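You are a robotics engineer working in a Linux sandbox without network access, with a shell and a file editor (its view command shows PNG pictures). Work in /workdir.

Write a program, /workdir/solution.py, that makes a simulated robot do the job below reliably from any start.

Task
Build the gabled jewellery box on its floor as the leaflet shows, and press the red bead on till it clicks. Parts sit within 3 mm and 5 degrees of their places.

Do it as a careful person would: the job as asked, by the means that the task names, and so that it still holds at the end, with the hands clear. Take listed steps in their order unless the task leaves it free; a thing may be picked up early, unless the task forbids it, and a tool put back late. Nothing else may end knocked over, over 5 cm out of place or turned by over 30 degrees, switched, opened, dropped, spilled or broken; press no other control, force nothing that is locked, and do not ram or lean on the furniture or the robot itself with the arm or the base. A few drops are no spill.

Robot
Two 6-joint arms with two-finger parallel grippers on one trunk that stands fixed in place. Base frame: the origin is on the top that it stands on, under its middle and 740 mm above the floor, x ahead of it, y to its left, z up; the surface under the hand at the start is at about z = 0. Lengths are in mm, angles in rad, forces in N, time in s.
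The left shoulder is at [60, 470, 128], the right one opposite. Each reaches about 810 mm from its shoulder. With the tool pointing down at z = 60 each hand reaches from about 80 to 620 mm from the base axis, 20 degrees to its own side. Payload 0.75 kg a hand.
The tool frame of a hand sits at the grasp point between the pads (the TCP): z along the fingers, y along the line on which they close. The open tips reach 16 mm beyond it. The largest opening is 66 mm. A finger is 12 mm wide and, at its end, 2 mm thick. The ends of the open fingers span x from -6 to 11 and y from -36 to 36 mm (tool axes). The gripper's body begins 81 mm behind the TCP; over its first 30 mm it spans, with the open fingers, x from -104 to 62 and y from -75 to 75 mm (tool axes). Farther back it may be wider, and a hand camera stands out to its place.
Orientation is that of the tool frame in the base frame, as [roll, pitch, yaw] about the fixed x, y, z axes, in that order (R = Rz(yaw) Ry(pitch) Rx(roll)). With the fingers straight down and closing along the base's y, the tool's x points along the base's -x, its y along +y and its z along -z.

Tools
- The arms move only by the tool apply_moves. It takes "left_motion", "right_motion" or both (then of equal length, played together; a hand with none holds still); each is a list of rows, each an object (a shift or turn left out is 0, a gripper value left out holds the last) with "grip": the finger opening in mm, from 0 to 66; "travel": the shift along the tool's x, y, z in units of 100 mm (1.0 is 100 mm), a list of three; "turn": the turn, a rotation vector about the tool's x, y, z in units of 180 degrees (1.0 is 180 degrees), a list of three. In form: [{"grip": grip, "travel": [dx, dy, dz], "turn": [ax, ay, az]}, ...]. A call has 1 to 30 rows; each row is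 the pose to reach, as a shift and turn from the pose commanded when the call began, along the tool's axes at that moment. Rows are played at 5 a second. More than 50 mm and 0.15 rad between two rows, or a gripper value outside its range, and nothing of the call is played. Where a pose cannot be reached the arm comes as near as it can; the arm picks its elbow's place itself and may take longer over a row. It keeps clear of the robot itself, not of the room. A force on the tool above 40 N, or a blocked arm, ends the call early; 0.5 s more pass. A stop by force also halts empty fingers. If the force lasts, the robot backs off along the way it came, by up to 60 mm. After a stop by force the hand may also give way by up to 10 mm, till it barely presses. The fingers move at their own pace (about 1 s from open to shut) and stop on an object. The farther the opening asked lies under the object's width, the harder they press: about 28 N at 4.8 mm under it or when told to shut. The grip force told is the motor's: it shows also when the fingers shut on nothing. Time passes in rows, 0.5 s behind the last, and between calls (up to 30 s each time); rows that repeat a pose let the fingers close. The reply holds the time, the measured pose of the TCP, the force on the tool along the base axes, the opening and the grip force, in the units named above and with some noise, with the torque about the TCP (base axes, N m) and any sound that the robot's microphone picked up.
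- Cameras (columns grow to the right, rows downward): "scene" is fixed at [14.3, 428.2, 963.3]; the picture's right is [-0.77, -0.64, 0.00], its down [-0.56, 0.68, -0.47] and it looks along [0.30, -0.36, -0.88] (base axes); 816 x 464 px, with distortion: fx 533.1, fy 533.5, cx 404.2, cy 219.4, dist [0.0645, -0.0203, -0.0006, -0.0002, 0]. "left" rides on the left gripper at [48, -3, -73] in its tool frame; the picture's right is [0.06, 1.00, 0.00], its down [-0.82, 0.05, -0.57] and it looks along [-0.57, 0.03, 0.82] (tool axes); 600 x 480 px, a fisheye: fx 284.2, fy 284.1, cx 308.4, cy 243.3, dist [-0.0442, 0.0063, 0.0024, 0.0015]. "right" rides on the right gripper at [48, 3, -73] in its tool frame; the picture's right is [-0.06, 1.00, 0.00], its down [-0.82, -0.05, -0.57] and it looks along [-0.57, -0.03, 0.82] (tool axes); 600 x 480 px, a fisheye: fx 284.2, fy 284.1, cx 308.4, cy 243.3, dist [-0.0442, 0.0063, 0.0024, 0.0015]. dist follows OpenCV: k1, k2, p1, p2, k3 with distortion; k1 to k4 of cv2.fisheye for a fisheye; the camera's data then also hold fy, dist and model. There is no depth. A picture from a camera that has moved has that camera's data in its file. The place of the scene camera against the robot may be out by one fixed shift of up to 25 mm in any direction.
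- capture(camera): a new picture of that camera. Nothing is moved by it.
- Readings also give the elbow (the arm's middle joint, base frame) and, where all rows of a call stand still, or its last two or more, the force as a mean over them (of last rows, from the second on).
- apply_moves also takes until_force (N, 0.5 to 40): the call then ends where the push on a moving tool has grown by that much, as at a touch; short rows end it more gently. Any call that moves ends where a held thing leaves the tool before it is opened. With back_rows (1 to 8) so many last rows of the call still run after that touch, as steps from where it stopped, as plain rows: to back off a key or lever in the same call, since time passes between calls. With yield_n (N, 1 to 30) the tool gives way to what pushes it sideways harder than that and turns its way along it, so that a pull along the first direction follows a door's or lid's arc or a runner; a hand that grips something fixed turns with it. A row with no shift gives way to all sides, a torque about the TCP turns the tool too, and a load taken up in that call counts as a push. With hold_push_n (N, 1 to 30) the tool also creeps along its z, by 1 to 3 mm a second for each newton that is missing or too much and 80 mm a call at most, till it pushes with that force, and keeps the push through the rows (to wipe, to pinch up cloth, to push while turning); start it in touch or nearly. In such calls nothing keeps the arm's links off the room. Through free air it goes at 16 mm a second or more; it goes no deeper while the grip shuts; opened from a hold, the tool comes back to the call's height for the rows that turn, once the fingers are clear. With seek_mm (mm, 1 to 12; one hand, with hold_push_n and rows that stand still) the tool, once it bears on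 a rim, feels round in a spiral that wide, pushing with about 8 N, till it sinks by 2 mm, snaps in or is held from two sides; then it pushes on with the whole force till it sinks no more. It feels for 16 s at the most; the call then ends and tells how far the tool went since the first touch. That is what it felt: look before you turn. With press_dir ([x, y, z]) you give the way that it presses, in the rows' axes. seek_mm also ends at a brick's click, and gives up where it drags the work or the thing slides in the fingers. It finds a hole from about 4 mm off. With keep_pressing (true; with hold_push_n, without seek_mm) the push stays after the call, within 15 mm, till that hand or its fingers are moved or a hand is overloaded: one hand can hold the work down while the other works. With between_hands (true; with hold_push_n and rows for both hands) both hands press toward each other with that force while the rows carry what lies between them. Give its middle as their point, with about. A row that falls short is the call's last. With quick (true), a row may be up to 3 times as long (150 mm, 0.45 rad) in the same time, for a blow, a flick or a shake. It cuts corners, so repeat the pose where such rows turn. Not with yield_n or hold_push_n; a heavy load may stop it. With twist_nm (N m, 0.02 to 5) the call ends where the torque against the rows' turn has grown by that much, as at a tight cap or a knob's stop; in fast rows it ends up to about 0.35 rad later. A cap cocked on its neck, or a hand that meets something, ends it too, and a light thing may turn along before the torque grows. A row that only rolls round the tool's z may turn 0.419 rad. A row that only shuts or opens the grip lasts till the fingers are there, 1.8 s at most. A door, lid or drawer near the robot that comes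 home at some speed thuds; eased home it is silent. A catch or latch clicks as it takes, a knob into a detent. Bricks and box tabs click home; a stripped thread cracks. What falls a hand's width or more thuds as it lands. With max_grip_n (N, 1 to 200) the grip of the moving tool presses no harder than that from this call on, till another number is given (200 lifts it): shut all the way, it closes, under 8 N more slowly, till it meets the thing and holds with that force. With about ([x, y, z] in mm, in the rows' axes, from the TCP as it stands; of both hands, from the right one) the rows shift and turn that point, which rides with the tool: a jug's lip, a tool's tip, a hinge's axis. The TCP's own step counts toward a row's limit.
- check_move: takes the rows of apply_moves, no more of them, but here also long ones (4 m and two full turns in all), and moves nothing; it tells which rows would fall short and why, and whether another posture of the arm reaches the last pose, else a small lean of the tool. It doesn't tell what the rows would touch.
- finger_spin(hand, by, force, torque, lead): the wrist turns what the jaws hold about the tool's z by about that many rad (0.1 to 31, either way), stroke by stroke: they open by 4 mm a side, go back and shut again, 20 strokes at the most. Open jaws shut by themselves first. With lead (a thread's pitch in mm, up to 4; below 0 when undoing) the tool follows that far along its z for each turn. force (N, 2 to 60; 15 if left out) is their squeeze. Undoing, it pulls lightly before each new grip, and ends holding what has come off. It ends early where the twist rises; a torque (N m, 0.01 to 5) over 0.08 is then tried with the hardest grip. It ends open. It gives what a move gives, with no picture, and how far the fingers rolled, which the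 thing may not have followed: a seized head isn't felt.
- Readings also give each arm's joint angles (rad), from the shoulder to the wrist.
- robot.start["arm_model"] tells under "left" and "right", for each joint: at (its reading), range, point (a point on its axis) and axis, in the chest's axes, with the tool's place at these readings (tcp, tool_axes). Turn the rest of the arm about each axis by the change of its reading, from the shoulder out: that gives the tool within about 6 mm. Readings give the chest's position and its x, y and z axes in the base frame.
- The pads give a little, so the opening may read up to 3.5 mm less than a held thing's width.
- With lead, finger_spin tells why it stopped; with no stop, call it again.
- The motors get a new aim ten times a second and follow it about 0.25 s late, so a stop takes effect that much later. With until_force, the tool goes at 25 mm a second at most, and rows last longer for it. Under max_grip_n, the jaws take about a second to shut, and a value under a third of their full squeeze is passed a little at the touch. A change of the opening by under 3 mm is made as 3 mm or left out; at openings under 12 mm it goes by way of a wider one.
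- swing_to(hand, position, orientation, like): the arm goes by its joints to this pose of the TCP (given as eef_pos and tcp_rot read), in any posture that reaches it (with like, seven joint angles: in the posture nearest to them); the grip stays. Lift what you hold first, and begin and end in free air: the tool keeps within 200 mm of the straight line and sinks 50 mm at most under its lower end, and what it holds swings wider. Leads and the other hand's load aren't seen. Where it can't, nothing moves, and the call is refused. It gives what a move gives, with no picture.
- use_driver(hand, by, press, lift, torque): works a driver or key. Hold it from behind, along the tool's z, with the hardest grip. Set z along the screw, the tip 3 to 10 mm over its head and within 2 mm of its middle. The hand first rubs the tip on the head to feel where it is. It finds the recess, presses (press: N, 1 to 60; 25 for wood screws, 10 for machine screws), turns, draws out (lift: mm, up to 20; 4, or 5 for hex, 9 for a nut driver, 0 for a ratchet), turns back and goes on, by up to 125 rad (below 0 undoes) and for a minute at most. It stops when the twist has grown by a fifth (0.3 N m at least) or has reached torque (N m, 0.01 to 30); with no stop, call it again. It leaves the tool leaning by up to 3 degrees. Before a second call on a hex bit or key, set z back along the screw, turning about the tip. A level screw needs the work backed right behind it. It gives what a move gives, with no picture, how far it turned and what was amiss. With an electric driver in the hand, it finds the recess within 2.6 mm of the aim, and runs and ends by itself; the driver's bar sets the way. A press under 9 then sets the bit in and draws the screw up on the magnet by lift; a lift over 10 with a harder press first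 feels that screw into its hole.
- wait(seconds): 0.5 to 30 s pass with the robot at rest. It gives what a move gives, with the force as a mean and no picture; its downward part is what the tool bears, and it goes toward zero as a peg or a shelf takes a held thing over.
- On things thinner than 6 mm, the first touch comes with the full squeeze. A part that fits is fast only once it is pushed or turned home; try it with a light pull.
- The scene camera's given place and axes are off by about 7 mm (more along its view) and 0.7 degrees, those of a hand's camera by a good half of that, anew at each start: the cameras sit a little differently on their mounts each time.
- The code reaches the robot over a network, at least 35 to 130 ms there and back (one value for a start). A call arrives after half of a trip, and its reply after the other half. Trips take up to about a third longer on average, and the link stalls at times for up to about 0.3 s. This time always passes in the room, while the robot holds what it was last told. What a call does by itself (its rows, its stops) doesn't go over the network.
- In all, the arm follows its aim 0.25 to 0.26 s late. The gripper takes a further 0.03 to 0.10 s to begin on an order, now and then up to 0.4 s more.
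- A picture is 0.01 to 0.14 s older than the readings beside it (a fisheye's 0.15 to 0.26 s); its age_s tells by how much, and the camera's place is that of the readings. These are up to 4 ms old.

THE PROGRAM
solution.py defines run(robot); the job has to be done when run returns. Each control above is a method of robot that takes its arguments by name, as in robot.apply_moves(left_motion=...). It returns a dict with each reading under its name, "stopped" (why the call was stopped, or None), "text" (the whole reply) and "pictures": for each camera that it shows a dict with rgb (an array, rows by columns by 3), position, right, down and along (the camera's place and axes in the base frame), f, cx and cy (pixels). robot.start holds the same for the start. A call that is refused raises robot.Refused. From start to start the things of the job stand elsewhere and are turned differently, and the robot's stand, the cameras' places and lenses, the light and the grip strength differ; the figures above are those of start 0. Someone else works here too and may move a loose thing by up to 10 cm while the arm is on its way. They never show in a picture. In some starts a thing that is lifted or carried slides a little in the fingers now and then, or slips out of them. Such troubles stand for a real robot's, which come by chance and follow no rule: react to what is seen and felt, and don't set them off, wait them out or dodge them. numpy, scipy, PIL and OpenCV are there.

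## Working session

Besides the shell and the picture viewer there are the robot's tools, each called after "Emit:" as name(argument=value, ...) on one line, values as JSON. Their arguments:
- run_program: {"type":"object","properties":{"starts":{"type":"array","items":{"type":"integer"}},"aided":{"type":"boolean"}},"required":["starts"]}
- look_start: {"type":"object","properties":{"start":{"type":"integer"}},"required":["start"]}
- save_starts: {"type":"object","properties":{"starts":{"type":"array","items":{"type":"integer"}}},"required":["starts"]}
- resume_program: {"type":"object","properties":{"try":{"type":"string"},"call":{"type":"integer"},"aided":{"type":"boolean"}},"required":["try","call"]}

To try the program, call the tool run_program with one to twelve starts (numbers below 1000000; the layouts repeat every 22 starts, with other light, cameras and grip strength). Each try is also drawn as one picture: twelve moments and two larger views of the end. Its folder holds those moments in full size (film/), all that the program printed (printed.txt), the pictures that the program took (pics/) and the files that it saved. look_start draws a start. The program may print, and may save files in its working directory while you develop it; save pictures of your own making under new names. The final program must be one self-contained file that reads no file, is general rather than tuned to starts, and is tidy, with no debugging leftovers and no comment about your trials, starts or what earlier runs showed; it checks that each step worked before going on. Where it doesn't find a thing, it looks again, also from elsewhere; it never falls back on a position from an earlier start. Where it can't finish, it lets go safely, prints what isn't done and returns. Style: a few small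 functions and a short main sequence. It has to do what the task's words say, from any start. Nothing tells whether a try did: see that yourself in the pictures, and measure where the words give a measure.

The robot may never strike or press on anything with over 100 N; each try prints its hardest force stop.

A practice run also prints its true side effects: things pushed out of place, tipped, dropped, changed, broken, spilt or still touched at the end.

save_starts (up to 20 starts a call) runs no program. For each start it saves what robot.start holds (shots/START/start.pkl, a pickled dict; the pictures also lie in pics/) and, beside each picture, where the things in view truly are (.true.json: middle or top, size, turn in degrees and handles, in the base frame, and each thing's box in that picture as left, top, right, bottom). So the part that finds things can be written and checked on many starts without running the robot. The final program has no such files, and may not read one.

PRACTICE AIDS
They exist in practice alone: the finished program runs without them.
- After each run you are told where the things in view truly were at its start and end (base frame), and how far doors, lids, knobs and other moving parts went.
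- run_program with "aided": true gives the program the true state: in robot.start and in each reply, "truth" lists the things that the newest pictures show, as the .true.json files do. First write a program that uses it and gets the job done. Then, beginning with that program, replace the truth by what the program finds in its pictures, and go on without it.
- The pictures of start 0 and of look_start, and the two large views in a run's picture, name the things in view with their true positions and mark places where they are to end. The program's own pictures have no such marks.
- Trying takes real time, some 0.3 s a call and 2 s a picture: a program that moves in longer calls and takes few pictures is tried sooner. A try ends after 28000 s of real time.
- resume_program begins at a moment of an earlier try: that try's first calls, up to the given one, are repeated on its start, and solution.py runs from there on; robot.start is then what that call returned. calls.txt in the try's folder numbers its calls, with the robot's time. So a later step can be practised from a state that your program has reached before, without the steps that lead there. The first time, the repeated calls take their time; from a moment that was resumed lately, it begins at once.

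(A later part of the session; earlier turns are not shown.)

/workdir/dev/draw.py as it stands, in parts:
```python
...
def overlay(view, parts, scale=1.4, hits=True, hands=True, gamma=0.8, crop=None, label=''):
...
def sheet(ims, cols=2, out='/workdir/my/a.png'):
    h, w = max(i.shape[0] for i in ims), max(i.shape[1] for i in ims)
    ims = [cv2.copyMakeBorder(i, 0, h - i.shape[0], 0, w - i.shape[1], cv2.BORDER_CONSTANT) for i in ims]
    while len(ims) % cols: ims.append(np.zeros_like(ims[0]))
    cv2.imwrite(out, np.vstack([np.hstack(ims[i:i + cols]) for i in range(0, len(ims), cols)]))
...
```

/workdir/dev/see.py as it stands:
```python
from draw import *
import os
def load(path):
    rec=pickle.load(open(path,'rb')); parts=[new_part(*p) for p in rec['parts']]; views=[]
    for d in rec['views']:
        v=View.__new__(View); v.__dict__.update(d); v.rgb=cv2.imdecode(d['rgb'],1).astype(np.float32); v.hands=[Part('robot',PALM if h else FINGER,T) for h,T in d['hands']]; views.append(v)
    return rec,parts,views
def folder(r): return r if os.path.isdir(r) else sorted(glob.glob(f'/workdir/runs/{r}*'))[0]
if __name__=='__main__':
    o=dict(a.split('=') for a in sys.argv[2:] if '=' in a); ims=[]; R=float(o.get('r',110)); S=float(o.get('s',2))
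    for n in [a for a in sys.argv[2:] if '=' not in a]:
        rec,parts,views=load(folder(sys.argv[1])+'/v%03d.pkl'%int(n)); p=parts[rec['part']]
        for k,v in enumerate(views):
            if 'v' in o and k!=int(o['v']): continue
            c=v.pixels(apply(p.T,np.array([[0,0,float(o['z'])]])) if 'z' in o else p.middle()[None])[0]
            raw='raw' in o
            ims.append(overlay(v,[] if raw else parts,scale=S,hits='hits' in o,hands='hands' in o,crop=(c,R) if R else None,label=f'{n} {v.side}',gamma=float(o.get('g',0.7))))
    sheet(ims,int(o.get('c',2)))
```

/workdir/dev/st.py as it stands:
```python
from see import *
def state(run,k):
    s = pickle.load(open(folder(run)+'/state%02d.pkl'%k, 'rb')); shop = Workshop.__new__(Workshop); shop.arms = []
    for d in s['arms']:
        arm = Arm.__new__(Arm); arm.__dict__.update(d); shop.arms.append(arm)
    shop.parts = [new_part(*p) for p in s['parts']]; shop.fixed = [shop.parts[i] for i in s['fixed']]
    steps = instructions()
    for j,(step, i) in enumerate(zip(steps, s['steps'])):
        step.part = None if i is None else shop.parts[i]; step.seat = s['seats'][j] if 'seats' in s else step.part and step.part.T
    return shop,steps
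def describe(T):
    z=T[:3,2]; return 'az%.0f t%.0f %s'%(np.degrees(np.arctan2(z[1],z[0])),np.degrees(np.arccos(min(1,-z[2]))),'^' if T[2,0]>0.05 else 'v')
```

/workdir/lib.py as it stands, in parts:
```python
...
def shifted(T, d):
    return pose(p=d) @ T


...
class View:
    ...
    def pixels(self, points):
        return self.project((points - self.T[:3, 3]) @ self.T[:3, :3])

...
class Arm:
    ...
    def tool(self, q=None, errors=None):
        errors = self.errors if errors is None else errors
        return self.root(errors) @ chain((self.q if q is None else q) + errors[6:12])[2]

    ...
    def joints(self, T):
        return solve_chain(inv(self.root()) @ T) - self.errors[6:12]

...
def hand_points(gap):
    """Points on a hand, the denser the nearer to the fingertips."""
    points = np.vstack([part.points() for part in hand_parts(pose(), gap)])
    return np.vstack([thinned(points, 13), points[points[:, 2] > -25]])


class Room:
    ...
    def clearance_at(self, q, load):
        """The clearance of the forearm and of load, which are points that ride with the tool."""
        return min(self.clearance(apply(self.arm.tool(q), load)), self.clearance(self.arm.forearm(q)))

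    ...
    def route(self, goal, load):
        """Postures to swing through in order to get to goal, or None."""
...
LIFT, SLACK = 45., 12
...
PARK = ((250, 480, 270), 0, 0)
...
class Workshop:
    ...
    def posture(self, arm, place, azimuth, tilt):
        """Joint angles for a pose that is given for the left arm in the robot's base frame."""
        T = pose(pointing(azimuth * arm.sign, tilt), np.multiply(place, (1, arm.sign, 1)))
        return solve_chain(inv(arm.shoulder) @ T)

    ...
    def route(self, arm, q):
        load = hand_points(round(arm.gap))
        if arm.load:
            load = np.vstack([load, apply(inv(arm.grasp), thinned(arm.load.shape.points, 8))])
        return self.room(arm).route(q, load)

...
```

```bash
cd /workdir && sed -i 's#ls -d /workdir/runs/$1\* | head -1#ls -d /workdir/runs/${1%/} /workdir/runs/${1%/}* 2>/dev/null | head -1#' dev/lg && W=130 dev/lg 030_start1 9 9 | head -90
```

```text
736 STEP 9 frame
749 v114 INSPECT q0.75 [73.3 240.1 24.3] [0.00 0.00 1.00] gain 94813/0 cpu 354
749 TAKE frame left [73 240 12] az-90 t40 -> [0 0 104] az-90 t40 cost 0.00 cpu 355
753 v115 q0.81 d1.0/0.2  0.78/0.9
758 >> swing_to stopped (left hand): the held thing left the tool; the commanded pose is now the measured one heard: thud | stoppe
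758 TROUBLE Trouble('stopped (left hand): the held thing left the tool; the commanded pose is now the measured one') [71 248 188] 
806 found 116 frame[97 239 24][-0.0 0.0 1.0] missing [] cpu 379
818 v117 INSPECT q0.79 [97.3 238.9 24.5] [-0.00 0.00 1.00] gain 84890/0 cpu 389
818 TAKE frame left [97 239 13] az-96 t40 -> [0 0 104] az-90 t40 cost 0.00 cpu 389
822 v118 q0.81 d0.9/0.4  0.80/0.6
832 v119 q0.61 d0.6/0.6 [-3.1 -2.3 25.7][0.2 -0.7 -0.5] 0.54/0.7 0.56/0.6
836 v120 q0.61 d0.0/0.1 [6.0 0.7 20.3][-0.7 -0.4 0.9] 0.57/0.7 0.54/0.6
840 v121 q0.60 d0.2/0.1 [-0.1 -0.7 11.2][-0.1 0.0 -0.1] 0.55/0.8 0.55/0.3
844 v122 q0.61 d0.3/0.1 [0.6 -0.2 3.7][-0.2 0.1 -0.2] 0.56/1.1 0.60/0.2
848 v123 q0.60 d0.3/0.4 [-0.2 -1.3 3.4][-0.2 0.4 -0.0] 0.53/0.9 0.62/0.4
852 v124 q0.64 d0.4/0.4 [-1.1 1.6 2.5][0.3 0.7 -0.1] 0.57/0.7 0.63/0.6
856 v125 q0.62 d0.1/0.2 [0.1 0.4 4.5][0.5 0.6 -0.1] 0.60/0.9 0.59/0.4
857 sink [-0.0 -0.0 -9.5] F [2 -2 4]
860 v126 q0.61 d0.8/3.4 [-0.4 0.0 -1.5][3.3 0.9 -0.0] 0.55/1.1 0.63/0.6
861 stir [0.1 0.6 -0.5] F [-0 1 5]
864 v127 q0.59 d0.3/0.7 [-0.5 0.4 -1.7][3.6 0.4 -0.1] 0.52/1.1 0.60/0.4
865 stir [0.1 0.2 -0.5] F [0 1 5]
868 v128 q0.58 d0.2/0.1 [-0.6 0.2 -1.6][3.7 0.3 -0.3] 0.50/1.1 0.60/0.5
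869 stir [0.3 0.4 -0.5] F [-0 -0 4]
872 v129 q0.60 d0.1/0.2 [-0.4 -0.1 -1.7][3.7 0.4 -0.4] 0.52/1.2 0.63/0.3
876 v130 q0.56 d0.5/0.9 [0.6 1.6 4.4][3.8 0.3 -0.0] 0.45/1.1 0.63/0.5
880 v131 q0.61 d0.6/0.1 [0.0 0.8 3.3][1.1 0.1 0.0] 0.55/0.7 0.64/0.4
884 v132 q0.66 d0.2/0.2 [-0.4 0.5 4.9][0.2 -0.1 0.3] 0.64/0.7 0.63/0.4
885 sink [-0.0 -0.0 -9.9] F [2 -1 5]
888 v133 q0.53 d2.6/3.7 [-0.9 1.4 -1.6][3.5 0.4 0.2] 0.41/3.5 0.62/1.4
889 stir [0.5 -0.8 -0.5] F [-1 2 5]
892 v134 q0.59 d1.4/0.7 [-0.7 -1.7 -1.8][3.8 0.1 0.1] 0.50/1.0 0.66/0.3
893 stir [0.4 2.3 -0.5] F [-1 1 3]
896 v135 q0.57 d0.3/0.4 [-0.6 -0.2 -1.8][3.8 -0.0 -0.1] 0.45/0.9 0.67/0.3
897 stir [0.3 0.8 -0.5] F [-1 1 4]
900 v136 q0.57 d0.2/0.1 [-0.5 0.9 -1.6][3.8 0.0 -0.2] 0.46/0.9 0.65/0.5
904 v137 q0.55 d0.7/0.7 [0.2 0.3 4.2][4.0 -0.1 0.2] 0.43/1.0 0.65/0.6
908 v138 q0.60 d0.4/0.2 [-0.8 0.8 3.7][1.1 0.1 -0.0] 0.52/1.0 0.65/0.3
912 v139 q0.61 d0.2/0.2 [0.7 -0.0 3.4][0.1 0.0 -0.2] 0.56/0.8 0.63/0.4
913 sink [-0.0 -0.0 -8.4] F [1 -2 4]
916 v140 q0.51 d2.2/3.3 [0.1 1.2 -0.6][3.0 0.3 0.0] 0.36/3.9 0.64/1.2
917 stir [-0.4 -0.6 -0.5] F [2 -1 4]
920 v141 q0.56 d0.7/1.0 [0.2 -0.3 -1.8][3.8 0.0 -0.2] 0.46/0.9 0.64/0.5
921 stir [-0.5 0.9 -0.5] F [-1 1 5]
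924 v142 q0.59 d0.2/0.3 [-0.0 0.0 -1.9][3.8 -0.0 -0.3] 0.51/1.1 0.65/0.3
925 stir [-0.3 0.6 -0.5] F [3 -3 5]
928 v143 q0.59 d0.1/0.0 [-0.3 0.2 -1.9][3.7 0.1 -0.3] 0.50/1.1 0.65/0.2
932 v144 q0.55 d1.1/1.2 [-0.1 1.2 3.1][3.4 -0.0 -0.4] 0.44/0.9 0.65/0.4
936 v145 q0.54 d0.2/0.2 [0.3 0.4 4.0][1.1 -0.1 0.4] 0.44/1.1 0.63/0.2
940 v146 q0.55 d0.1/0.0 [-0.1 0.5 3.0][0.3 -0.1 0.4] 0.46/1.1 0.66/0.3
941 sink [-0.0 -0.0 -8.0] F [-0 -1 4]
944 v147 q0.59 d1.2/3.6 [-1.3 -0.2 -1.4][3.3 0.5 0.4] 0.49/1.3 0.67/0.3
945 stir [0.9 0.8 -0.5] F [-1 1 4]
948 v148 q0.57 d0.2/0.5 [-0.6 0.4 -1.8][3.6 0.2 0.2] 0.48/0.9 0.65/0.3
949 stir [0.2 0.2 -0.5] F [2 -2 5]
952 v149 q0.56 d0.1/0.3 [-0.3 0.2 -1.8][3.6 0.3 -0.1] 0.44/0.7 0.66/0.3
953 stir [-0.1 0.4 -0.5] F [1 -2 5]
956 v150 q0.55 d0.0/0.1 [-0.7 0.1 -1.8][3.6 0.4 -0.1] 0.41/0.7 0.67/0.2
960 v151 q0.56 d1.0/1.6 [0.1 0.7 2.4][2.7 0.1 0.1] 0.42/0.8 0.69/0.5
964 v152 q0.60 d0.3/0.2 [-1.0 0.7 3.2][0.7 -0.1 0.4] 0.49/1.0 0.68/0.5
968 v153 q0.58 d0.2/0.2 [0.4 -0.1 4.7][0.8 -0.2 0.5] 0.52/1.4 0.63/0.4
969 sink [-0.0 -0.0 -9.7] F [2 -0 3]
972 v154 q0.58 d0.9/2.7 [-0.3 -0.5 -1.2][3.0 0.4 0.5] 0.46/0.9 0.68/0.5
973 stir [-0.1 1.1 -0.5] F [1 0 4]
976 v155 q0.56 d0.2/0.9 [-0.4 0.5 -2.1][3.7 0.1 0.4] 0.45/1.0 0.64/0.6
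977 stir [0.1 0.1 -0.5] F [0 0 4]
980 v156 q0.58 d0.1/0.3 [-0.5 0.3 -2.0][3.7 0.2 0.2] 0.49/1.1 0.64/0.6
981 stir [0.2 0.3 -0.5] F [1 -2 6]
984 v157 q0.58 d0.1/0.2 [-0.4 0.4 -1.9][3.7 0.1 0.0] 0.47/1.0 0.66/0.7
988 v158 q0.57 d1.1/1.8 [0.4 0.5 3.6][2.7 -0.0 0.0] 0.46/0.8 0.66/0.8
992 v159 q0.60 d0.3/0.2 [1.5 0.9 4.1][0.7 -0.0 0.3] 0.51/1.3 0.65/0.6
993 sink [-0.0 -0.0 -9.1] F [1 -1 4]
996 v160 q0.58 d1.2/2.8 [0.5 0.5 -1.0][2.9 0.6 0.7] 0.48/1.0 0.65/0.9
997 stir [-0.8 0.1 -0.5] F [1 -0 3]
1000 v161 q0.57 d0.5/0.9 [0.3 0.4 -2.1][3.6 0.1 0.7] 0.46/0.8 0.63/0.7
1001 stir [-0.6 0.2 -0.5] F [1 -1 5]
1004 v162 q0.59 d0.1/0.4 [0.3 0.5 -2.2][3.6 0.2 0.4] 0.47/0.9 0.66/0.7
1005 stir [-0.6 0.1 -0.5] F [1 1 4]
1008 v163 q0.58 d0.1/0.1 [0.0 0.8 -2.1][3.6 0.0 0.3] 0.44/1.0 0.66/0.5
1012 v164 q0.52 d2.3/1.6 [0.5 -0.9 4.1][2.7 0.1 0.3] 0.36/0.6 0.64/1.4
1016 v165 q0.56 d0.6/0.1 [-0.0 1.2 3.6][0.7 0.1 0.2] 0.44/0.8 0.64/1.2
1020 v166 q0.53 d0.1/0.8 [-0.3 0.4 4.2][-0.6 -0.1 0.2] 0.41/0.7 0.62/0.9
1024 v167 q0.61 d0.8/0.6 [-1.4 0.5 3.9][-0.0 -0.2 0.4] 0.52/1.5 0.66/0.7
1025 sink [-0.0 -0.0 -8.9] F [0 1 6]
1028 v168 q0.61 d0.7/2.0 [-2.0 -0.6 1.7][1.1 0.2 0.6] 0.51/1.2 0.67/0.8
1029 stir [1.7 1.2 -0.5] F [-1 1 7]
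1032 v169 q0.61 d0.1/0.3 [-1.6 -0.6 1.5][1.2 0.0 0.3] 0.50/1.5 0.66/0.9
1033 stir [1.3 1.3 -0.5] F [-1 1 6]
1036 v170 q0.62 d0.2/0.2 [-1.4 -0.1 1.5][1.2 0.0 -0.0] 0.51/1.7 0.68/0.8
1037 stir [1.1 0.7 -0.5] F [-3 2 7]
```

```bash
cd /workdir && for s in 2 3 5 6 12; do echo == $s; W=130 dev/lg 030_start$s 9 9 | head -22; done
```

```text
== 2
== 3
541 STEP 9 frame
554 v102 INSPECT q0.83 [73.3 240.2 24.3] [0.00 0.00 1.00] gain 112699/0 cpu 220
554 TAKE frame left [73 240 12] az-90 t45 -> [0 0 104] az-90 t45 cost 0.00 cpu 220
558 v103 q0.84 d0.7/0.3  0.82/0.7
568 v104 q0.58 d0.5/0.5 [-4.0 -1.8 25.3][-0.1 -0.7 -0.9] 0.54/0.6 0.61/0.8
572 v105 q0.65 d0.3/0.1 [5.8 0.3 20.2][-0.4 -0.1 0.8] 0.62/1.0 0.65/0.7
576 v106 q0.62 d0.4/0.1 [-0.3 -0.4 10.5][-0.1 -0.1 0.1] 0.54/0.7 0.66/0.6
580 v107 q0.67 d0.4/0.0 [0.2 -0.7 4.4][-0.1 -0.1 0.0] 0.57/0.8 0.70/0.6
581 sink [-0.0 -0.0 -9.4] F [-0 -1 2]
584 v108 q0.68 d0.3/0.1 [-0.6 -0.1 -5.4][-0.1 -0.1 -0.1] 0.57/0.7 0.70/0.6
585 sink [0.4 0.1 -4.1] F [0 -0 3]
588 v109 q0.67 d0.2/0.4 [-0.5 -0.0 -7.7][0.0 -0.0 -0.1] 0.57/0.8 0.69/0.6
593 v110 q0.77 d0.5/0.2 [-0.2 -0.4 -7.7][0.1 0.0 -0.2] 0.76/0.7 0.72/0.5
== 5
534 STEP 9 frame
548 v101 INSPECT q0.81 [72.9 240.1 24.3] [0.00 -0.00 1.00] gain 103167/0 cpu 215
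548 TAKE frame left [73 240 12] az-90 t40 -> [0 0 104] az-90 t40 cost 0.00 cpu 215
554 v102 q0.89 d0.8/0.4  0.87/0.8
564 v103 q0.65 d0.6/0.5 [-3.9 -1.2 25.4][0.0 -0.4 -0.9] 0.60/1.2 0.64/0.6
568 v104 q0.69 d0.3/0.1 [5.9 -0.5 20.4][-0.4 -0.1 0.6] 0.63/1.0 0.65/0.5
572 v105 q0.66 d0.3/0.0 [-0.6 0.3 8.5][0.1 -0.0 0.1] 0.58/1.3 0.70/0.5
576 v106 q0.69 d0.1/0.0 [0.0 -0.1 5.8][-0.1 -0.2 -0.0] 0.59/1.4 0.72/0.5
577 sink [-0.0 -0.0 -10.8] F [1 -1 2]
580 v107 q0.69 d0.2/0.0 [-0.4 -0.4 -4.8][-0.1 -0.2 -0.1] 0.58/1.5 0.79/0.3
581 sink [0.3 0.2 -4.7] F [1 -1 3]
584 v108 q0.70 d0.1/0.3 [-0.4 -0.9 -7.0][-0.2 -0.1 -0.1] 0.59/1.4 0.80/0.4
589 v109 q0.81 d0.8/0.1 [-0.1 -0.8 -7.8][0.0 0.1 -0.1] 0.81/1.1 0.80/0.4
== 6
526 STEP 9 frame
540 v099 INSPECT q0.78 [73.2 240.0 24.1] [0.00 -0.00 1.00] gain 101886/0 cpu 217
540 TAKE frame left [73 240 12] az-90 t40 -> [0 0 104] az-90 t40 cost 0.00 cpu 217
546 v100 q0.88 d1.2/0.3  0.85/0.5
556 v101 q0.64 d0.5/0.5 [-2.9 -0.9 25.8][-0.1 -0.1 -0.7] 0.58/0.5 0.67/0.9
560 v102 q0.61 d0.2/0.1 [5.3 -0.3 18.5][-0.2 -0.3 0.8] 0.56/0.5 0.67/0.9
564 v103 q0.66 d0.4/0.0 [0.6 -0.0 11.8][-0.1 -0.0 -0.0] 0.61/0.3 0.70/0.9
568 v104 q0.67 d0.2/0.1 [-0.4 0.6 4.0][-0.1 0.0 -0.2] 0.60/0.6 0.72/0.9
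569 sink [-0.0 -0.0 -9.0] F [0 -0 1]
572 v105 q0.68 d0.3/0.1 [-0.8 0.1 -5.6][-0.2 0.1 -0.2] 0.59/0.3 0.72/0.9
573 sink [0.6 -0.0 -3.9] F [1 -1 4]
576 v106 q0.68 d0.3/0.5 [-1.0 -0.1 -7.6][0.0 0.0 -0.5] 0.59/0.5 0.71/0.9
581 v107 q0.77 d0.4/0.4 [-0.2 -0.2 -7.7][0.1 0.1 -0.3] 0.79/0.7 0.73/0.8
== 12
546 STEP 9 frame
559 v103 INSPECT q0.79 [73.2 240.1 24.1] [0.00 -0.00 1.00] gain 94993/0 cpu 224
559 TAKE frame left [73 240 12] az-90 t50 -> [0 0 104] az-90 t50 cost 0.00 cpu 224
563 v104 q0.83 d1.3/0.1  0.83/0.6
573 v105 q0.60 d0.9/0.4 [-2.8 -3.1 27.0][0.0 -0.4 -0.6] 0.51/0.3 0.63/0.7
577 v106 q0.61 d0.2/0.1 [5.2 0.6 20.0][-0.5 -0.5 0.6] 0.56/0.4 0.62/0.5
581 v107 q0.60 d0.1/0.2 [1.0 0.4 9.9][-0.4 -0.6 0.6] 0.55/0.3 0.67/0.4
585 v108 q0.59 d0.2/0.1 [-0.8 0.8 4.1][-0.5 -0.7 0.7] 0.48/0.2 0.71/0.4
589 v109 q0.61 d0.2/0.1 [-0.6 0.1 3.5][-0.4 -0.6 0.7] 0.53/0.5 0.69/0.5
593 v110 q0.62 d0.1/0.1 [-0.4 -0.3 3.8][-0.4 -0.6 0.6] 0.52/0.5 0.72/0.5
594 sink [-0.0 -0.0 -8.8] F [2 -1 2]
597 v111 q0.63 d0.1/0.1 [-0.2 -1.1 -5.4][-0.4 -0.7 0.6] 0.53/0.5 0.73/0.5
598 sink [0.1 0.8 -4.1] F [3 -2 5]
601 v112 q0.64 d0.3/0.7 [-0.7 -1.2 -7.5][-0.1 -0.3 0.5] 0.56/0.5 0.70/0.5
606 v113 q0.78 d1.0/0.4 [-0.3 -0.9 -7.6][-0.0 -0.0 0.4] 0.82/0.5 0.75/0.7
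```

```bash
cd /workdir && W=130 dev/lg 030_start1 2 7 | grep -v -E "^[0-9]+ (sink|stir)" | awk 'NR<=400' | grep -E "STEP|TAKE|TROUBLE|>>|INSPECT|found" ; W=130 dev/lg 030_start1 6 6 | tail -22
```

```text
303 STEP 2 post
303 TAKE post left [95 382 24] az-90 t50 -> [41 80 28] az-0 t50 cost 0.00 cpu 267
316 REFUSED swing_to it found no way there; nothing moved
356 STEP 3 post
356 TAKE post left [143 149 33] az-44 t30 -> [-41 80 28] az-0 t55 cost 2.38 cpu 273
402 STEP 4 long wall
402 TAKE long wall right [-75 -205 12] az90 t35 -> [41 0 28] az90 t35 cost 0.00 cpu 280
462 STEP 5 long wall
462 TAKE long wall right [-133 -205 12] az90 t20 -> [-41 0 28] az90 t20 cost 0.00 cpu 287
518 STEP 6 short wall
518 TAKE short wall right [-75 -352 12] az-90 t15 -> [0 80 28] az-0 t15 cost 1.19 cpu 294
587 STEP 7 short wall
587 TAKE short wall right [-133 -352 12] az-90 t25 -> [0 -80 28] az-0 t25 cost 1.04 cpu 306
524 v068 q0.89 d0.9/0.4  0.80/0.1
534 v069 q0.64 d1.6/0.5 [-3.1 2.6 29.6][0.4 0.8 1.5] 0.76/0.7 0.67/0.7
538 v070 q0.67 d0.3/0.1 [-2.1 3.6 11.6][-0.2 -0.1 2.2] 0.76/0.8 0.69/0.8
542 v071 q0.75 d0.4/0.2 [-1.0 -1.5 0.9][-1.4 0.4 2.1] 0.80/1.2 0.72/0.6
546 v072 q0.64 d0.2/0.1 [-0.2 -1.1 4.7][-0.0 0.1 1.0] 0.76/0.7 0.71/0.6
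550 v073 q0.65 d0.1/0.1 [0.7 0.4 7.9][0.4 -0.1 1.1] 0.74/0.8 0.71/0.6
554 v074 q0.68 d0.2/0.4 [-0.8 0.4 1.7][0.3 0.3 1.0] 0.78/0.9 0.74/0.5
555 sink [-0.0 -0.0 -6.7] F [3 11 1]
558 v075 q0.76 d0.8/0.4 [-1.6 -0.5 -6.3][0.2 0.8 1.0] 0.80/1.1 0.71/0.7
559 sink [1.0 0.4 -8.0] F [5 13 3]
562 v076 q0.69 d1.1/0.6 [-2.1 0.1 -14.3][0.4 1.5 0.9] 0.74/0.8 0.71/0.7
563 sink [1.3 0.1 -16.0] F [3 10 2]
566 v077 q0.69 d0.5/0.3 [-1.0 -0.0 -30.8][0.7 1.4 1.0] 0.72/0.6 0.66/0.8
567 sink [0.6 0.1 -16.0] F [4 9 1]
570 v078 q0.67 d0.4/0.1 [-1.1 0.5 -44.1][1.0 1.5 0.8] 0.68/0.6 0.69/0.8
571 sink [0.7 -0.4 -16.0] F [3 9 2]
574 v079 q0.78 d0.6/0.2 [-1.1 0.1 -59.7][1.2 1.5 0.7] 0.68/1.1 0.73/1.1
575 sink [0.6 0.1 -16.0] F [2 4 1]
578 v080 q0.57 d1.3/2.6 [0.4 -0.1 -70.8][1.6 -0.7 2.2] 0.53/0.5 0.70/0.8
579 sink [-0.8 0.1 -6.7] F [3 8 6]
582 v081 q0.68 d0.8/0.8 [1.6 -0.4 -76.7][2.1 -1.2 2.7] 0.44/0.6 0.72/0.9
587 v082 q0.74 d0.3/0.5 [0.4 0.4 -75.9][0.3 -0.3 1.0] 0.68/0.9 0.64/0.8
```

```bash
cd /workdir/dev && export OMP_NUM_THREADS=1 && cat draw.py | head -40; cat > zoom.py <<'EOF'
"""zoom.py RUN x,y,z n[:v].. r= s= c= raw=1"""
from see import *
o=dict(a.split('=') for a in sys.argv[3:] if '=' in a); P=np.array([[float(a) for a in sys.argv[2].split(',')]]); ims=[]
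for n in [a for a in sys.argv[3:] if '=' not in a]:
    n,*vs=n.split(':')
    rec,parts,views=load(folder(sys.argv[1])+'/v%03d.pkl'%int(n))
    for k,v in enumerate(views):
        if vs and str(k) not in vs: continue
        for raw in ([1,0] if o.get('raw')=='2' else [int(o.get('raw',0))]):
            ims.append(overlay(v,[] if raw else parts,scale=float(o.get('s',4)),crop=(v.pixels(P)[0],float(o.get('r',50))),label=f'{n} {v.side}',gamma=float(o.get('g',0.7))))
sheet(ims,int(o.get('c',4)))
EOF
python3 zoom.py 030_start1 -41,80,95 82 112 raw=2 r=45 s=4
```

```text
import pickle, json, glob, sys, time
sys.path.insert(0, '/workdir')
from lib import *
np.set_printoptions(precision=2, suppress=True, linewidth=200)
def overlay(view, parts, scale=1.4, hits=True, hands=True, gamma=0.8, crop=None, label=''):
    im = cv2.resize((255 * (np.clip(view.rgb[:, :, ::-1], 0, 255) / 255.) ** gamma).astype(np.uint8), None, fx=scale, fy=scale, interpolation=cv2.INTER_CUBIC)
    for p in parts + (view.hands if hands else []):
        sh = p.shape; A, B = sh.corners[sh.edges[:, 0]], sh.corners[sh.edges[:, 1]]
        n = np.clip(norm(B - A, axis=1) / 0.8, 2, 300).astype(int); e = np.repeat(np.arange(len(n)), n); fr = (np.arange(len(e)) - np.repeat(np.cumsum(n) - n, n) + 0.5) / n[e]
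        W = apply(p.T, A[e] + fr[:, None] * (B - A)[e]); uv = view.pixels(W); ok = view.shows(uv); W = W[ok]; uv = uv[ok]
        if not len(W): continue
        d = norm(W - view.T[:3, 3], axis=1)
        vis = trace(parts + view.hands, view.T[:3, 3], unit(W - view.T[:3, 3]))[0] > d - 0.3
        u = ((uv[vis] + 0.5) * scale - 0.5).round().astype(int); im[u[:, 1], u[:, 0]] = (255, 255, 0) if p.kind == 'robot' else (0, 255, 0)
    if hits and hasattr(view, 'edges') and 'found' in view.edges:
        for h, g in zip(view.edges['found'], view.edges['good']):
            cv2.circle(im, tuple(((h + 0.5) * scale - 0.5).round().astype(int).tolist()), 1, (255, 0, 255) if g else (0, 0, 255), -1)
    if crop is not None:
        c, r = (np.array(crop[0]) * scale).astype(int), int(crop[1] * scale)
        im = cv2.copyMakeBorder(im, r, r, r, r, cv2.BORDER_CONSTANT); c = np.clip(c, 0, np.array(im.shape[1::-1]) - 2 * r); im = im[c[1]:c[1] + 2 * r, c[0]:c[0] + 2 * r]
    im = im[::-1, ::-1].copy()
    cv2.putText(im, label, (4, 16), 0, 0.5, (0, 255, 255), 1)
    return im
def sheet(ims, cols=2, out='/workdir/my/a.png'):
    h, w = max(i.shape[0] for i in ims), max(i.shape[1] for i in ims)
    ims = [cv2.copyMakeBorder(i, 0, h - i.shape[0], 0, w - i.shape[1], cv2.BORDER_CONSTANT) for i in ims]
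    while len(ims) % cols: ims.append(np.zeros_like(ims[0]))
    cv2.imwrite(out, np.vstack([np.hstack(ims[i:i + cols]) for i in range(0, len(ims), cols)]))
def truth(s):
    return json.load(open(f'/workdir/shots/{s}/pics/000_scene.true.json'))['things']
```

View /workdir/my/a.png

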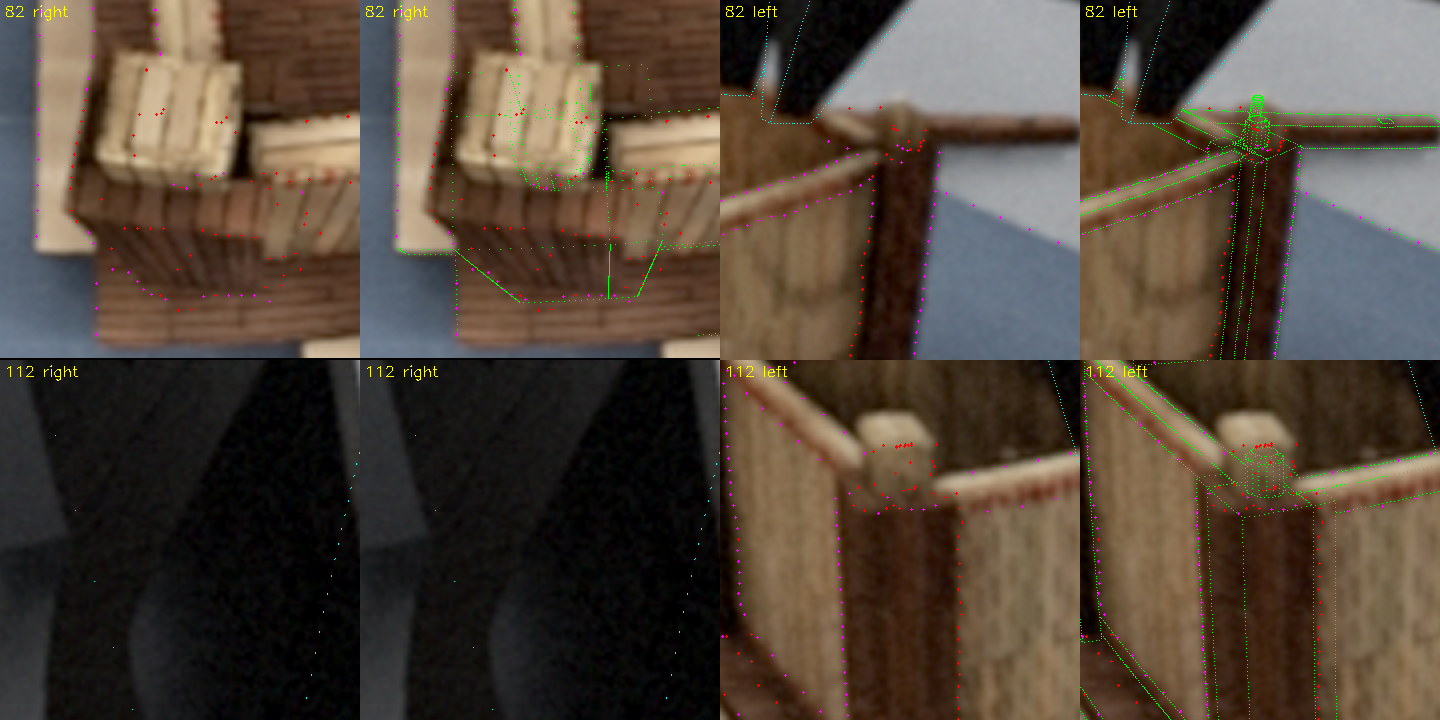

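```bash
cd /workdir; W=170 dev/lg 030_start1 0 3 | grep -E "STEP|TAKE|TROUBLE|>>|INSPECT|found"; cat dev/t4.py
```

```text
46 found 1 frame[73 240 24][-0.0 -0.0 1.0] insert[41 -165 38][-0.0 -0.0 1.0] panel[-124 240 25][0.0 -0.0 1.0] panel[-36 240 25][-0.0 -0.0 1.0] beam[-189 -62 20][-0.1 -0.0
46 STEP 0 post
46 TAKE post left [-79 382 24] az-90 t60 -> [41 -80 28] az-90 t60 cost 0.08 cpu 119
56 >> swing_to stopped (left hand): the held thing left the tool; the commanded pose is now the measured one heard: thud | stopped (left hand): the held thing left the to
56 TROUBLE Trouble('stopped (left hand): the held thing left the tool; the commanded pose is now the measured one') [92 199 215] [-89 -408 273]
101 found 3 post[115 173 36][0.8 -0.6 -0.1] missing [] cpu 151
113 v004 INSPECT q0.28 [114.5 175.5 34.3] [0.71 -0.71 0.01] gain 2466/0 cpu 165
113 TROUBLE Lost('the post is not where it was') [122 171 117] [-89 -408 274]
159 found 5 post[114 173 32][0.8 -0.6 0.1] missing [] cpu 198
172 v006 INSPECT q0.38 [117.9 169.6 35.7] [-0.76 0.64 0.08] gain 1849/0 cpu 212
172 TROUBLE Lost('the post is not where it was') [122 170 117] [-89 -409 274]
209 found 7 post[115 172 37][0.8 -0.6 -0.1] missing [] cpu 242
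222 v008 INSPECT q0.44 [115.4 171.8 36.0] [-0.77 0.64 0.08] gain 2655/0 cpu 256
222 TAKE post left [-21 382 24] az-90 t60 -> [41 -80 28] az-90 t60 cost 0.08 cpu 256
264 STEP 1 post
264 TAKE post left [37 382 24] az0 t45 -> [-41 -80 28] az-90 t45 cost 0.11 cpu 261
303 STEP 2 post
303 TAKE post left [95 382 24] az-90 t50 -> [41 80 28] az-0 t50 cost 0.00 cpu 267
316 REFUSED swing_to it found no way there; nothing moved
356 STEP 3 post
356 TAKE post left [143 149 33] az-44 t30 -> [-41 80 28] az-0 t55 cost 2.38 cpu 273
from see import *
import re
for a in sys.argv[1:]:
    path=f'/workdir/my/survey{a}.pkl' if a.isdigit() else sorted(glob.glob(folder(a)+'/survey*.pkl'))[0]; s=int(re.findall(r'\d+',a)[-1])%22
    rec,parts,views=load(path)
    tr=truth(s); off=np.array([[t['centre'][0]-95,-70,0] for t in tr if 'post' in t['name']]).max(0)
    line=f'{s}'; t0=time.time(); ev=Evidence(views,standing_parts())
    for kind in ('frame','insert','panel','panel','beam','bead'):
        p,q=search(kind,ev,TABLE); g=ev.gain(p); tw=ev.gain(new_part(kind,p.T@TWINS[kind])) if kind in TWINS else 0; ev.add(p)
        t=min((t for t in tr if t['name'].endswith(kind)),key=lambda t:norm(t['centre']-off-p.middle()))
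        yaw=np.degrees(np.arctan2(p.T[1,0],p.T[0,0]))-90
        line+=f" | {kind[:4]} q{q:.2f} g{g:.0f}/{tw:.0f} e{norm(t['centre']-off-p.middle()):.1f} y{(yaw-t['yaw']+180)%360-180:.0f} t{np.degrees(np.arccos(p.T[2,2])):.0f}/{t['tilt']:.0f}"
    print(line,'%.0fs'%(time.time()-t0),flush=True)
```

```bash
cd /workdir/dev && python3 see.py 030_start1 4 8 r=75 s=3 c=3 raw=1 && cp ../my/a.png ../my/b.png && python3 see.py 030_start1 4 8 r=75 s=3 c=3
```

```text
(no output)
```

View /workdir/my/a.png

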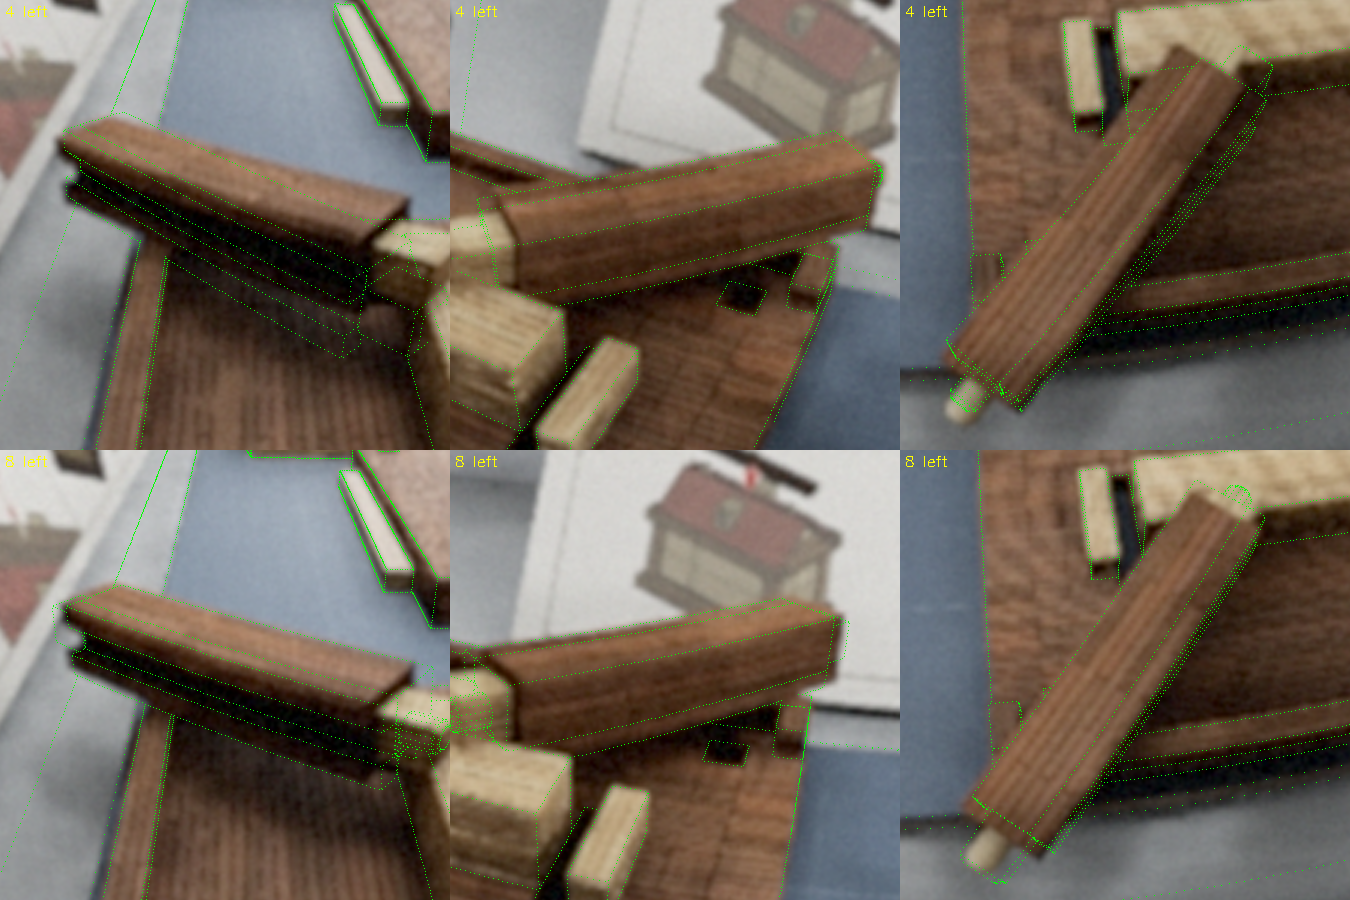

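```bash
cd /workdir && SKIP=xxx W=170 dev/lg 030_start3 10 16 | grep -E -B3 "TROUBLE" | head -60; tail -2 runs/030_start3/log.txt | cut -c1-300
```

```text
656 STEP 11 gable
656 TAKE gable right [70 -352 19] az0 t0 -> [0 -62 112] az0 t0 cost 0.39 cpu 253
658 grip r 17 gap 17.1 moved [-0.6 0.4 1.8][0.2 -0.0 0.1]
658 TROUBLE Trouble('no clear way for the right arm') [-89 550 270] [-14 59 170]
658 TAKE gable right [70 -352 19] az0 t0 -> [0 -62 112] az0 t0 cost 0.39 cpu 255
659 grip r 17 gap 17.1 moved [0.3 0.2 0.5][0.1 -0.0 0.1]
659 TROUBLE Trouble('no clear way for the right arm') [-89 550 270] [-14 59 170]
--
853 v155 INSPECT q0.90 [-168.2 40.9 22.5] [-0.14 -0.00 0.99] gain 19213/19082 cpu 325
853 TAKE beam right [-167 41 12] az1 t8 -> [0 0 159] az0 t0 cost 0.93 cpu 325
854 grip r 29 gap 28.8 moved [-0.3 -1.6 -2.6][-0.8 0.0 0.1]
854 TROUBLE Trouble('no clear way for the right arm') [-89 550 268] [-165 61 100]
854 TAKE beam right [-167 41 12] az1 t8 -> [0 0 159] az0 t0 cost 0.93 cpu 329
855 grip r 29 gap 28.8 moved [-0.2 0.3 -0.2][0.0 0.0 0.1]
855 TROUBLE Trouble('no clear way for the right arm') [-89 550 268] [-165 61 99]
855 TAKE beam right [-167 41 12] az1 t8 -> [0 0 159] az0 t0 cost 0.93 cpu 333
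856 grip r 29 gap 28.8 moved [-0.2 0.2 -0.2][-0.0 -0.0 -0.0]
856 TROUBLE Trouble('no clear way for the right arm') [-89 550 268] [-165 61 99]
856 TAKE beam right [-167 41 12] az1 t8 -> [0 0 159] az0 t0 cost 0.93 cpu 338
857 grip r 29 gap 28.8 moved [-0.2 0.1 -0.3][-0.0 -0.0 -0.0]
857 TROUBLE Trouble('no clear way for the right arm') [-89 550 268] [-166 61 99]
857 TAKE beam right [-167 41 12] az1 t8 -> [0 0 159] az0 t0 cost 0.93 cpu 342
858 grip r 29 gap 28.8 moved [-0.1 0.1 -0.2][0.0 -0.0 0.1]
858 TROUBLE Trouble('no clear way for the right arm') [-89 550 268] [-166 61 99]
858 TAKE beam right [-167 41 12] az1 t8 -> [0 0 159] az0 t0 cost 0.93 cpu 346
859 grip r 29 gap 28.8 moved [-0.1 0.3 -0.1][-0.0 0.0 0.0]
859 TROUBLE Trouble('no clear way for the right arm') [-89 550 268] [-166 62 99]
859 TAKE beam right [-167 41 12] az1 t8 -> [0 0 159] az0 t0 cost 0.93 cpu 350
860 grip r 29 gap 28.8 moved [-0.1 -0.0 -0.2][-0.0 -0.0 -0.0]
860 TROUBLE Trouble('no clear way for the right arm') [-89 550 268] [-166 62 98]
860 TAKE beam right [-167 41 12] az1 t8 -> [0 0 159] az0 t0 cost 0.93 cpu 354
861 grip r 29 gap 28.8 moved [-0.1 -0.0 -0.2][-0.2 -0.0 0.2]
861 TROUBLE Trouble('no clear way for the right arm') [-89 550 268] [-166 62 98]
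 861  1130 TROUBLE Trouble('no clear way for the right arm') [-89 550 268] [-166 62 98]
 861  1130 install:1477 <- run:1588 Trouble('the beam is not in')
```

```bash
cd /workdir/dev && cat > t10.py <<'EOF'
from st import *
shop,steps=state('030_start3',11); shop.unsure=[]; shop.in_hand=None
plan=shop.plan(steps[11]); arm=plan.arm; arm.gap=17
shop.arms[0].q=shop.posture(shop.arms[0],*PARK)
q=arm.joints(shifted(plan.part.T@plan.grasp,LIFT*Z))
print(arm.q,q,describe(arm.tool()),arm.tool()[:3,3])
room=shop.room(arm); load=hand_points(17)
print(room.clearance_at(arm.q,load),room.clearance_at(q,load))
for rise in (0,0.12,0.25,0.4,0.6):
    a=arm.q-rise*np.eye(6)[1]; b=q-rise*np.eye(6)[1]
    print(rise,[round(room.clearance_at(x,load)) for x in np.linspace(arm.q,a,8)],[round(room.clearance_at(x,load)) for x in np.linspace(a,b,20)],[round(room.clearance_at(x,load)) for x in np.linspace(b,q,8)])
print(shop.route(arm,q))
EOF
python3 t10.py
```

```text
[ 1.43  0.5   1.47 -1.3   1.26  1.95] [ 0.18  0.05  1.94 -0.07  1.12 -1.35] az-1 t66 v [-13.38  58.35 168.12]
3.3417535873518878 10.514158811627004
0 [3, 3, 3, 3, 3, 3, 3, 3] [3, 2, 13, 9, 6, 3, 2, 9, 22, 25, 26, 26, 26, 26, 26, 26, 26, 19, 9, 11] [11, 11, 11, 11, 11, 11, 11, 11]
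0.12 [3, 3, 3, 11, 14, 14, 13, 13] [13, 26, 26, 26, 26, 26, 26, 26, 26, 26, 26, 26, 26, 26, 26, 26, 26, 26, 26, 26] [26, 26, 26, 26, 26, 20, 15, 11]
0.25 [3, 4, 13, 13, 12, 11, 11, 12] [12, 26, 26, 26, 26, 26, 26, 26, 26, 26, 26, 26, 26, 26, 26, 26, 26, 26, 26, 26] [26, 26, 26, 26, 26, 26, 21, 11]
0.4 [3, 14, 13, 11, 11, 11, 14, 21] [21, 26, 26, 26, 26, 26, 26, 26, 26, 26, 26, 26, 26, 26, 26, 26, 26, 26, 26, 26] [26, 26, 26, 26, 26, 26, 26, 11]
0.6 [3, 14, 11, 12, 14, 24, 26, 26] [26, 26, 26, 26, 26, 26, 26, 26, 26, 26, 26, 26, 26, 26, 26, 26, 26, 26, 26, 26] [26, 26, 26, 26, 26, 26, 26, 11]
None
```

```bash
cd /workdir/dev && cat > t10.py <<'EOF'
from st import *
shop,steps=state('030_start3',14); shop.unsure=[]; shop.in_hand=None
rec,parts,views=load(folder('030_start3')+'/v155.pkl')
beam=[p for p in shop.parts if p.kind=='beam'][0]; beam.T=parts[-1].T
plan=shop.plan(steps[14]); arm=plan.arm; arm.gap=29; arm.q=views[-1].q
shop.arms[0].q=shop.posture(shop.arms[0],*PARK)
q=arm.joints(shifted(plan.part.T@plan.grasp,LIFT*Z))
print(arm.q,q,describe(arm.tool()),arm.tool()[:3,3])
room=shop.room(arm); load=hand_points(29)
print(room.clearance_at(arm.q,load),room.clearance_at(q,load))
for rise in (0,0.12,0.25,0.4,0.6):
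    a=arm.q-rise*np.eye(6)[1]; b=q-rise*np.eye(6)[1]
    print(rise,[round(room.clearance_at(x,load)) for x in np.linspace(arm.q,a,8)],[round(room.clearance_at(x,load)) for x in np.linspace(a,b,20)],[round(room.clearance_at(x,load)) for x in np.linspace(b,q,8)])
print(shop.route(arm,q))
EOF
python3 t10.py
```

```text
[ 1.32  0.63  1.07  0.04  1.63 -2.65] [ 1.42  0.4   1.53 -0.21  1.16  1.74] az-131 t14 v [-164.65   62.28  102.14]
26 9.934723922834877
0 [26, 26, 26, 26, 26, 26, 26, 26] [26, 5, -7, -10, -12, -15, -8, 8, 15, 7, 8, 10, 6, -1, 2, 8, 19, 13, 10, 10] [10, 10, 10, 10, 10, 10, 10, 10]
0.12 [26, 26, 26, 26, 26, 26, 25, 24] [24, 9, -8, -16, -14, -17, -13, 2, 14, 7, 5, 8, 6, 1, -2, 5, 14, 14, 11, 11] [11, 10, 10, 10, 11, 10, 11, 10]
0.25 [26, 26, 26, 25, 23, 22, 19, 16] [16, 15, -3, -16, -18, -18, -22, -12, 4, 7, 4, 4, 7, 2, -1, 0, 7, 18, 12, 11] [11, 11, 11, 11, 10, 10, 10, 10]
0.4 [26, 26, 24, 22, 17, 14, 13, 11] [11, 14, 11, -9, -18, -18, -18, -18, -12, 5, 8, 5, 9, 10, 6, 4, 6, 16, 23, 19] [19, 14, 12, 11, 11, 11, 10, 10]
0.6 [26, 26, 22, 15, 13, 11, 19, 26] [26, 24, 25, 26, 10, -2, -3, -3, -5, 0, 16, 26, 23, 26, 26, 25, 24, 26, 26, 26] [26, 26, 21, 14, 11, 11, 10, 10]
None
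```

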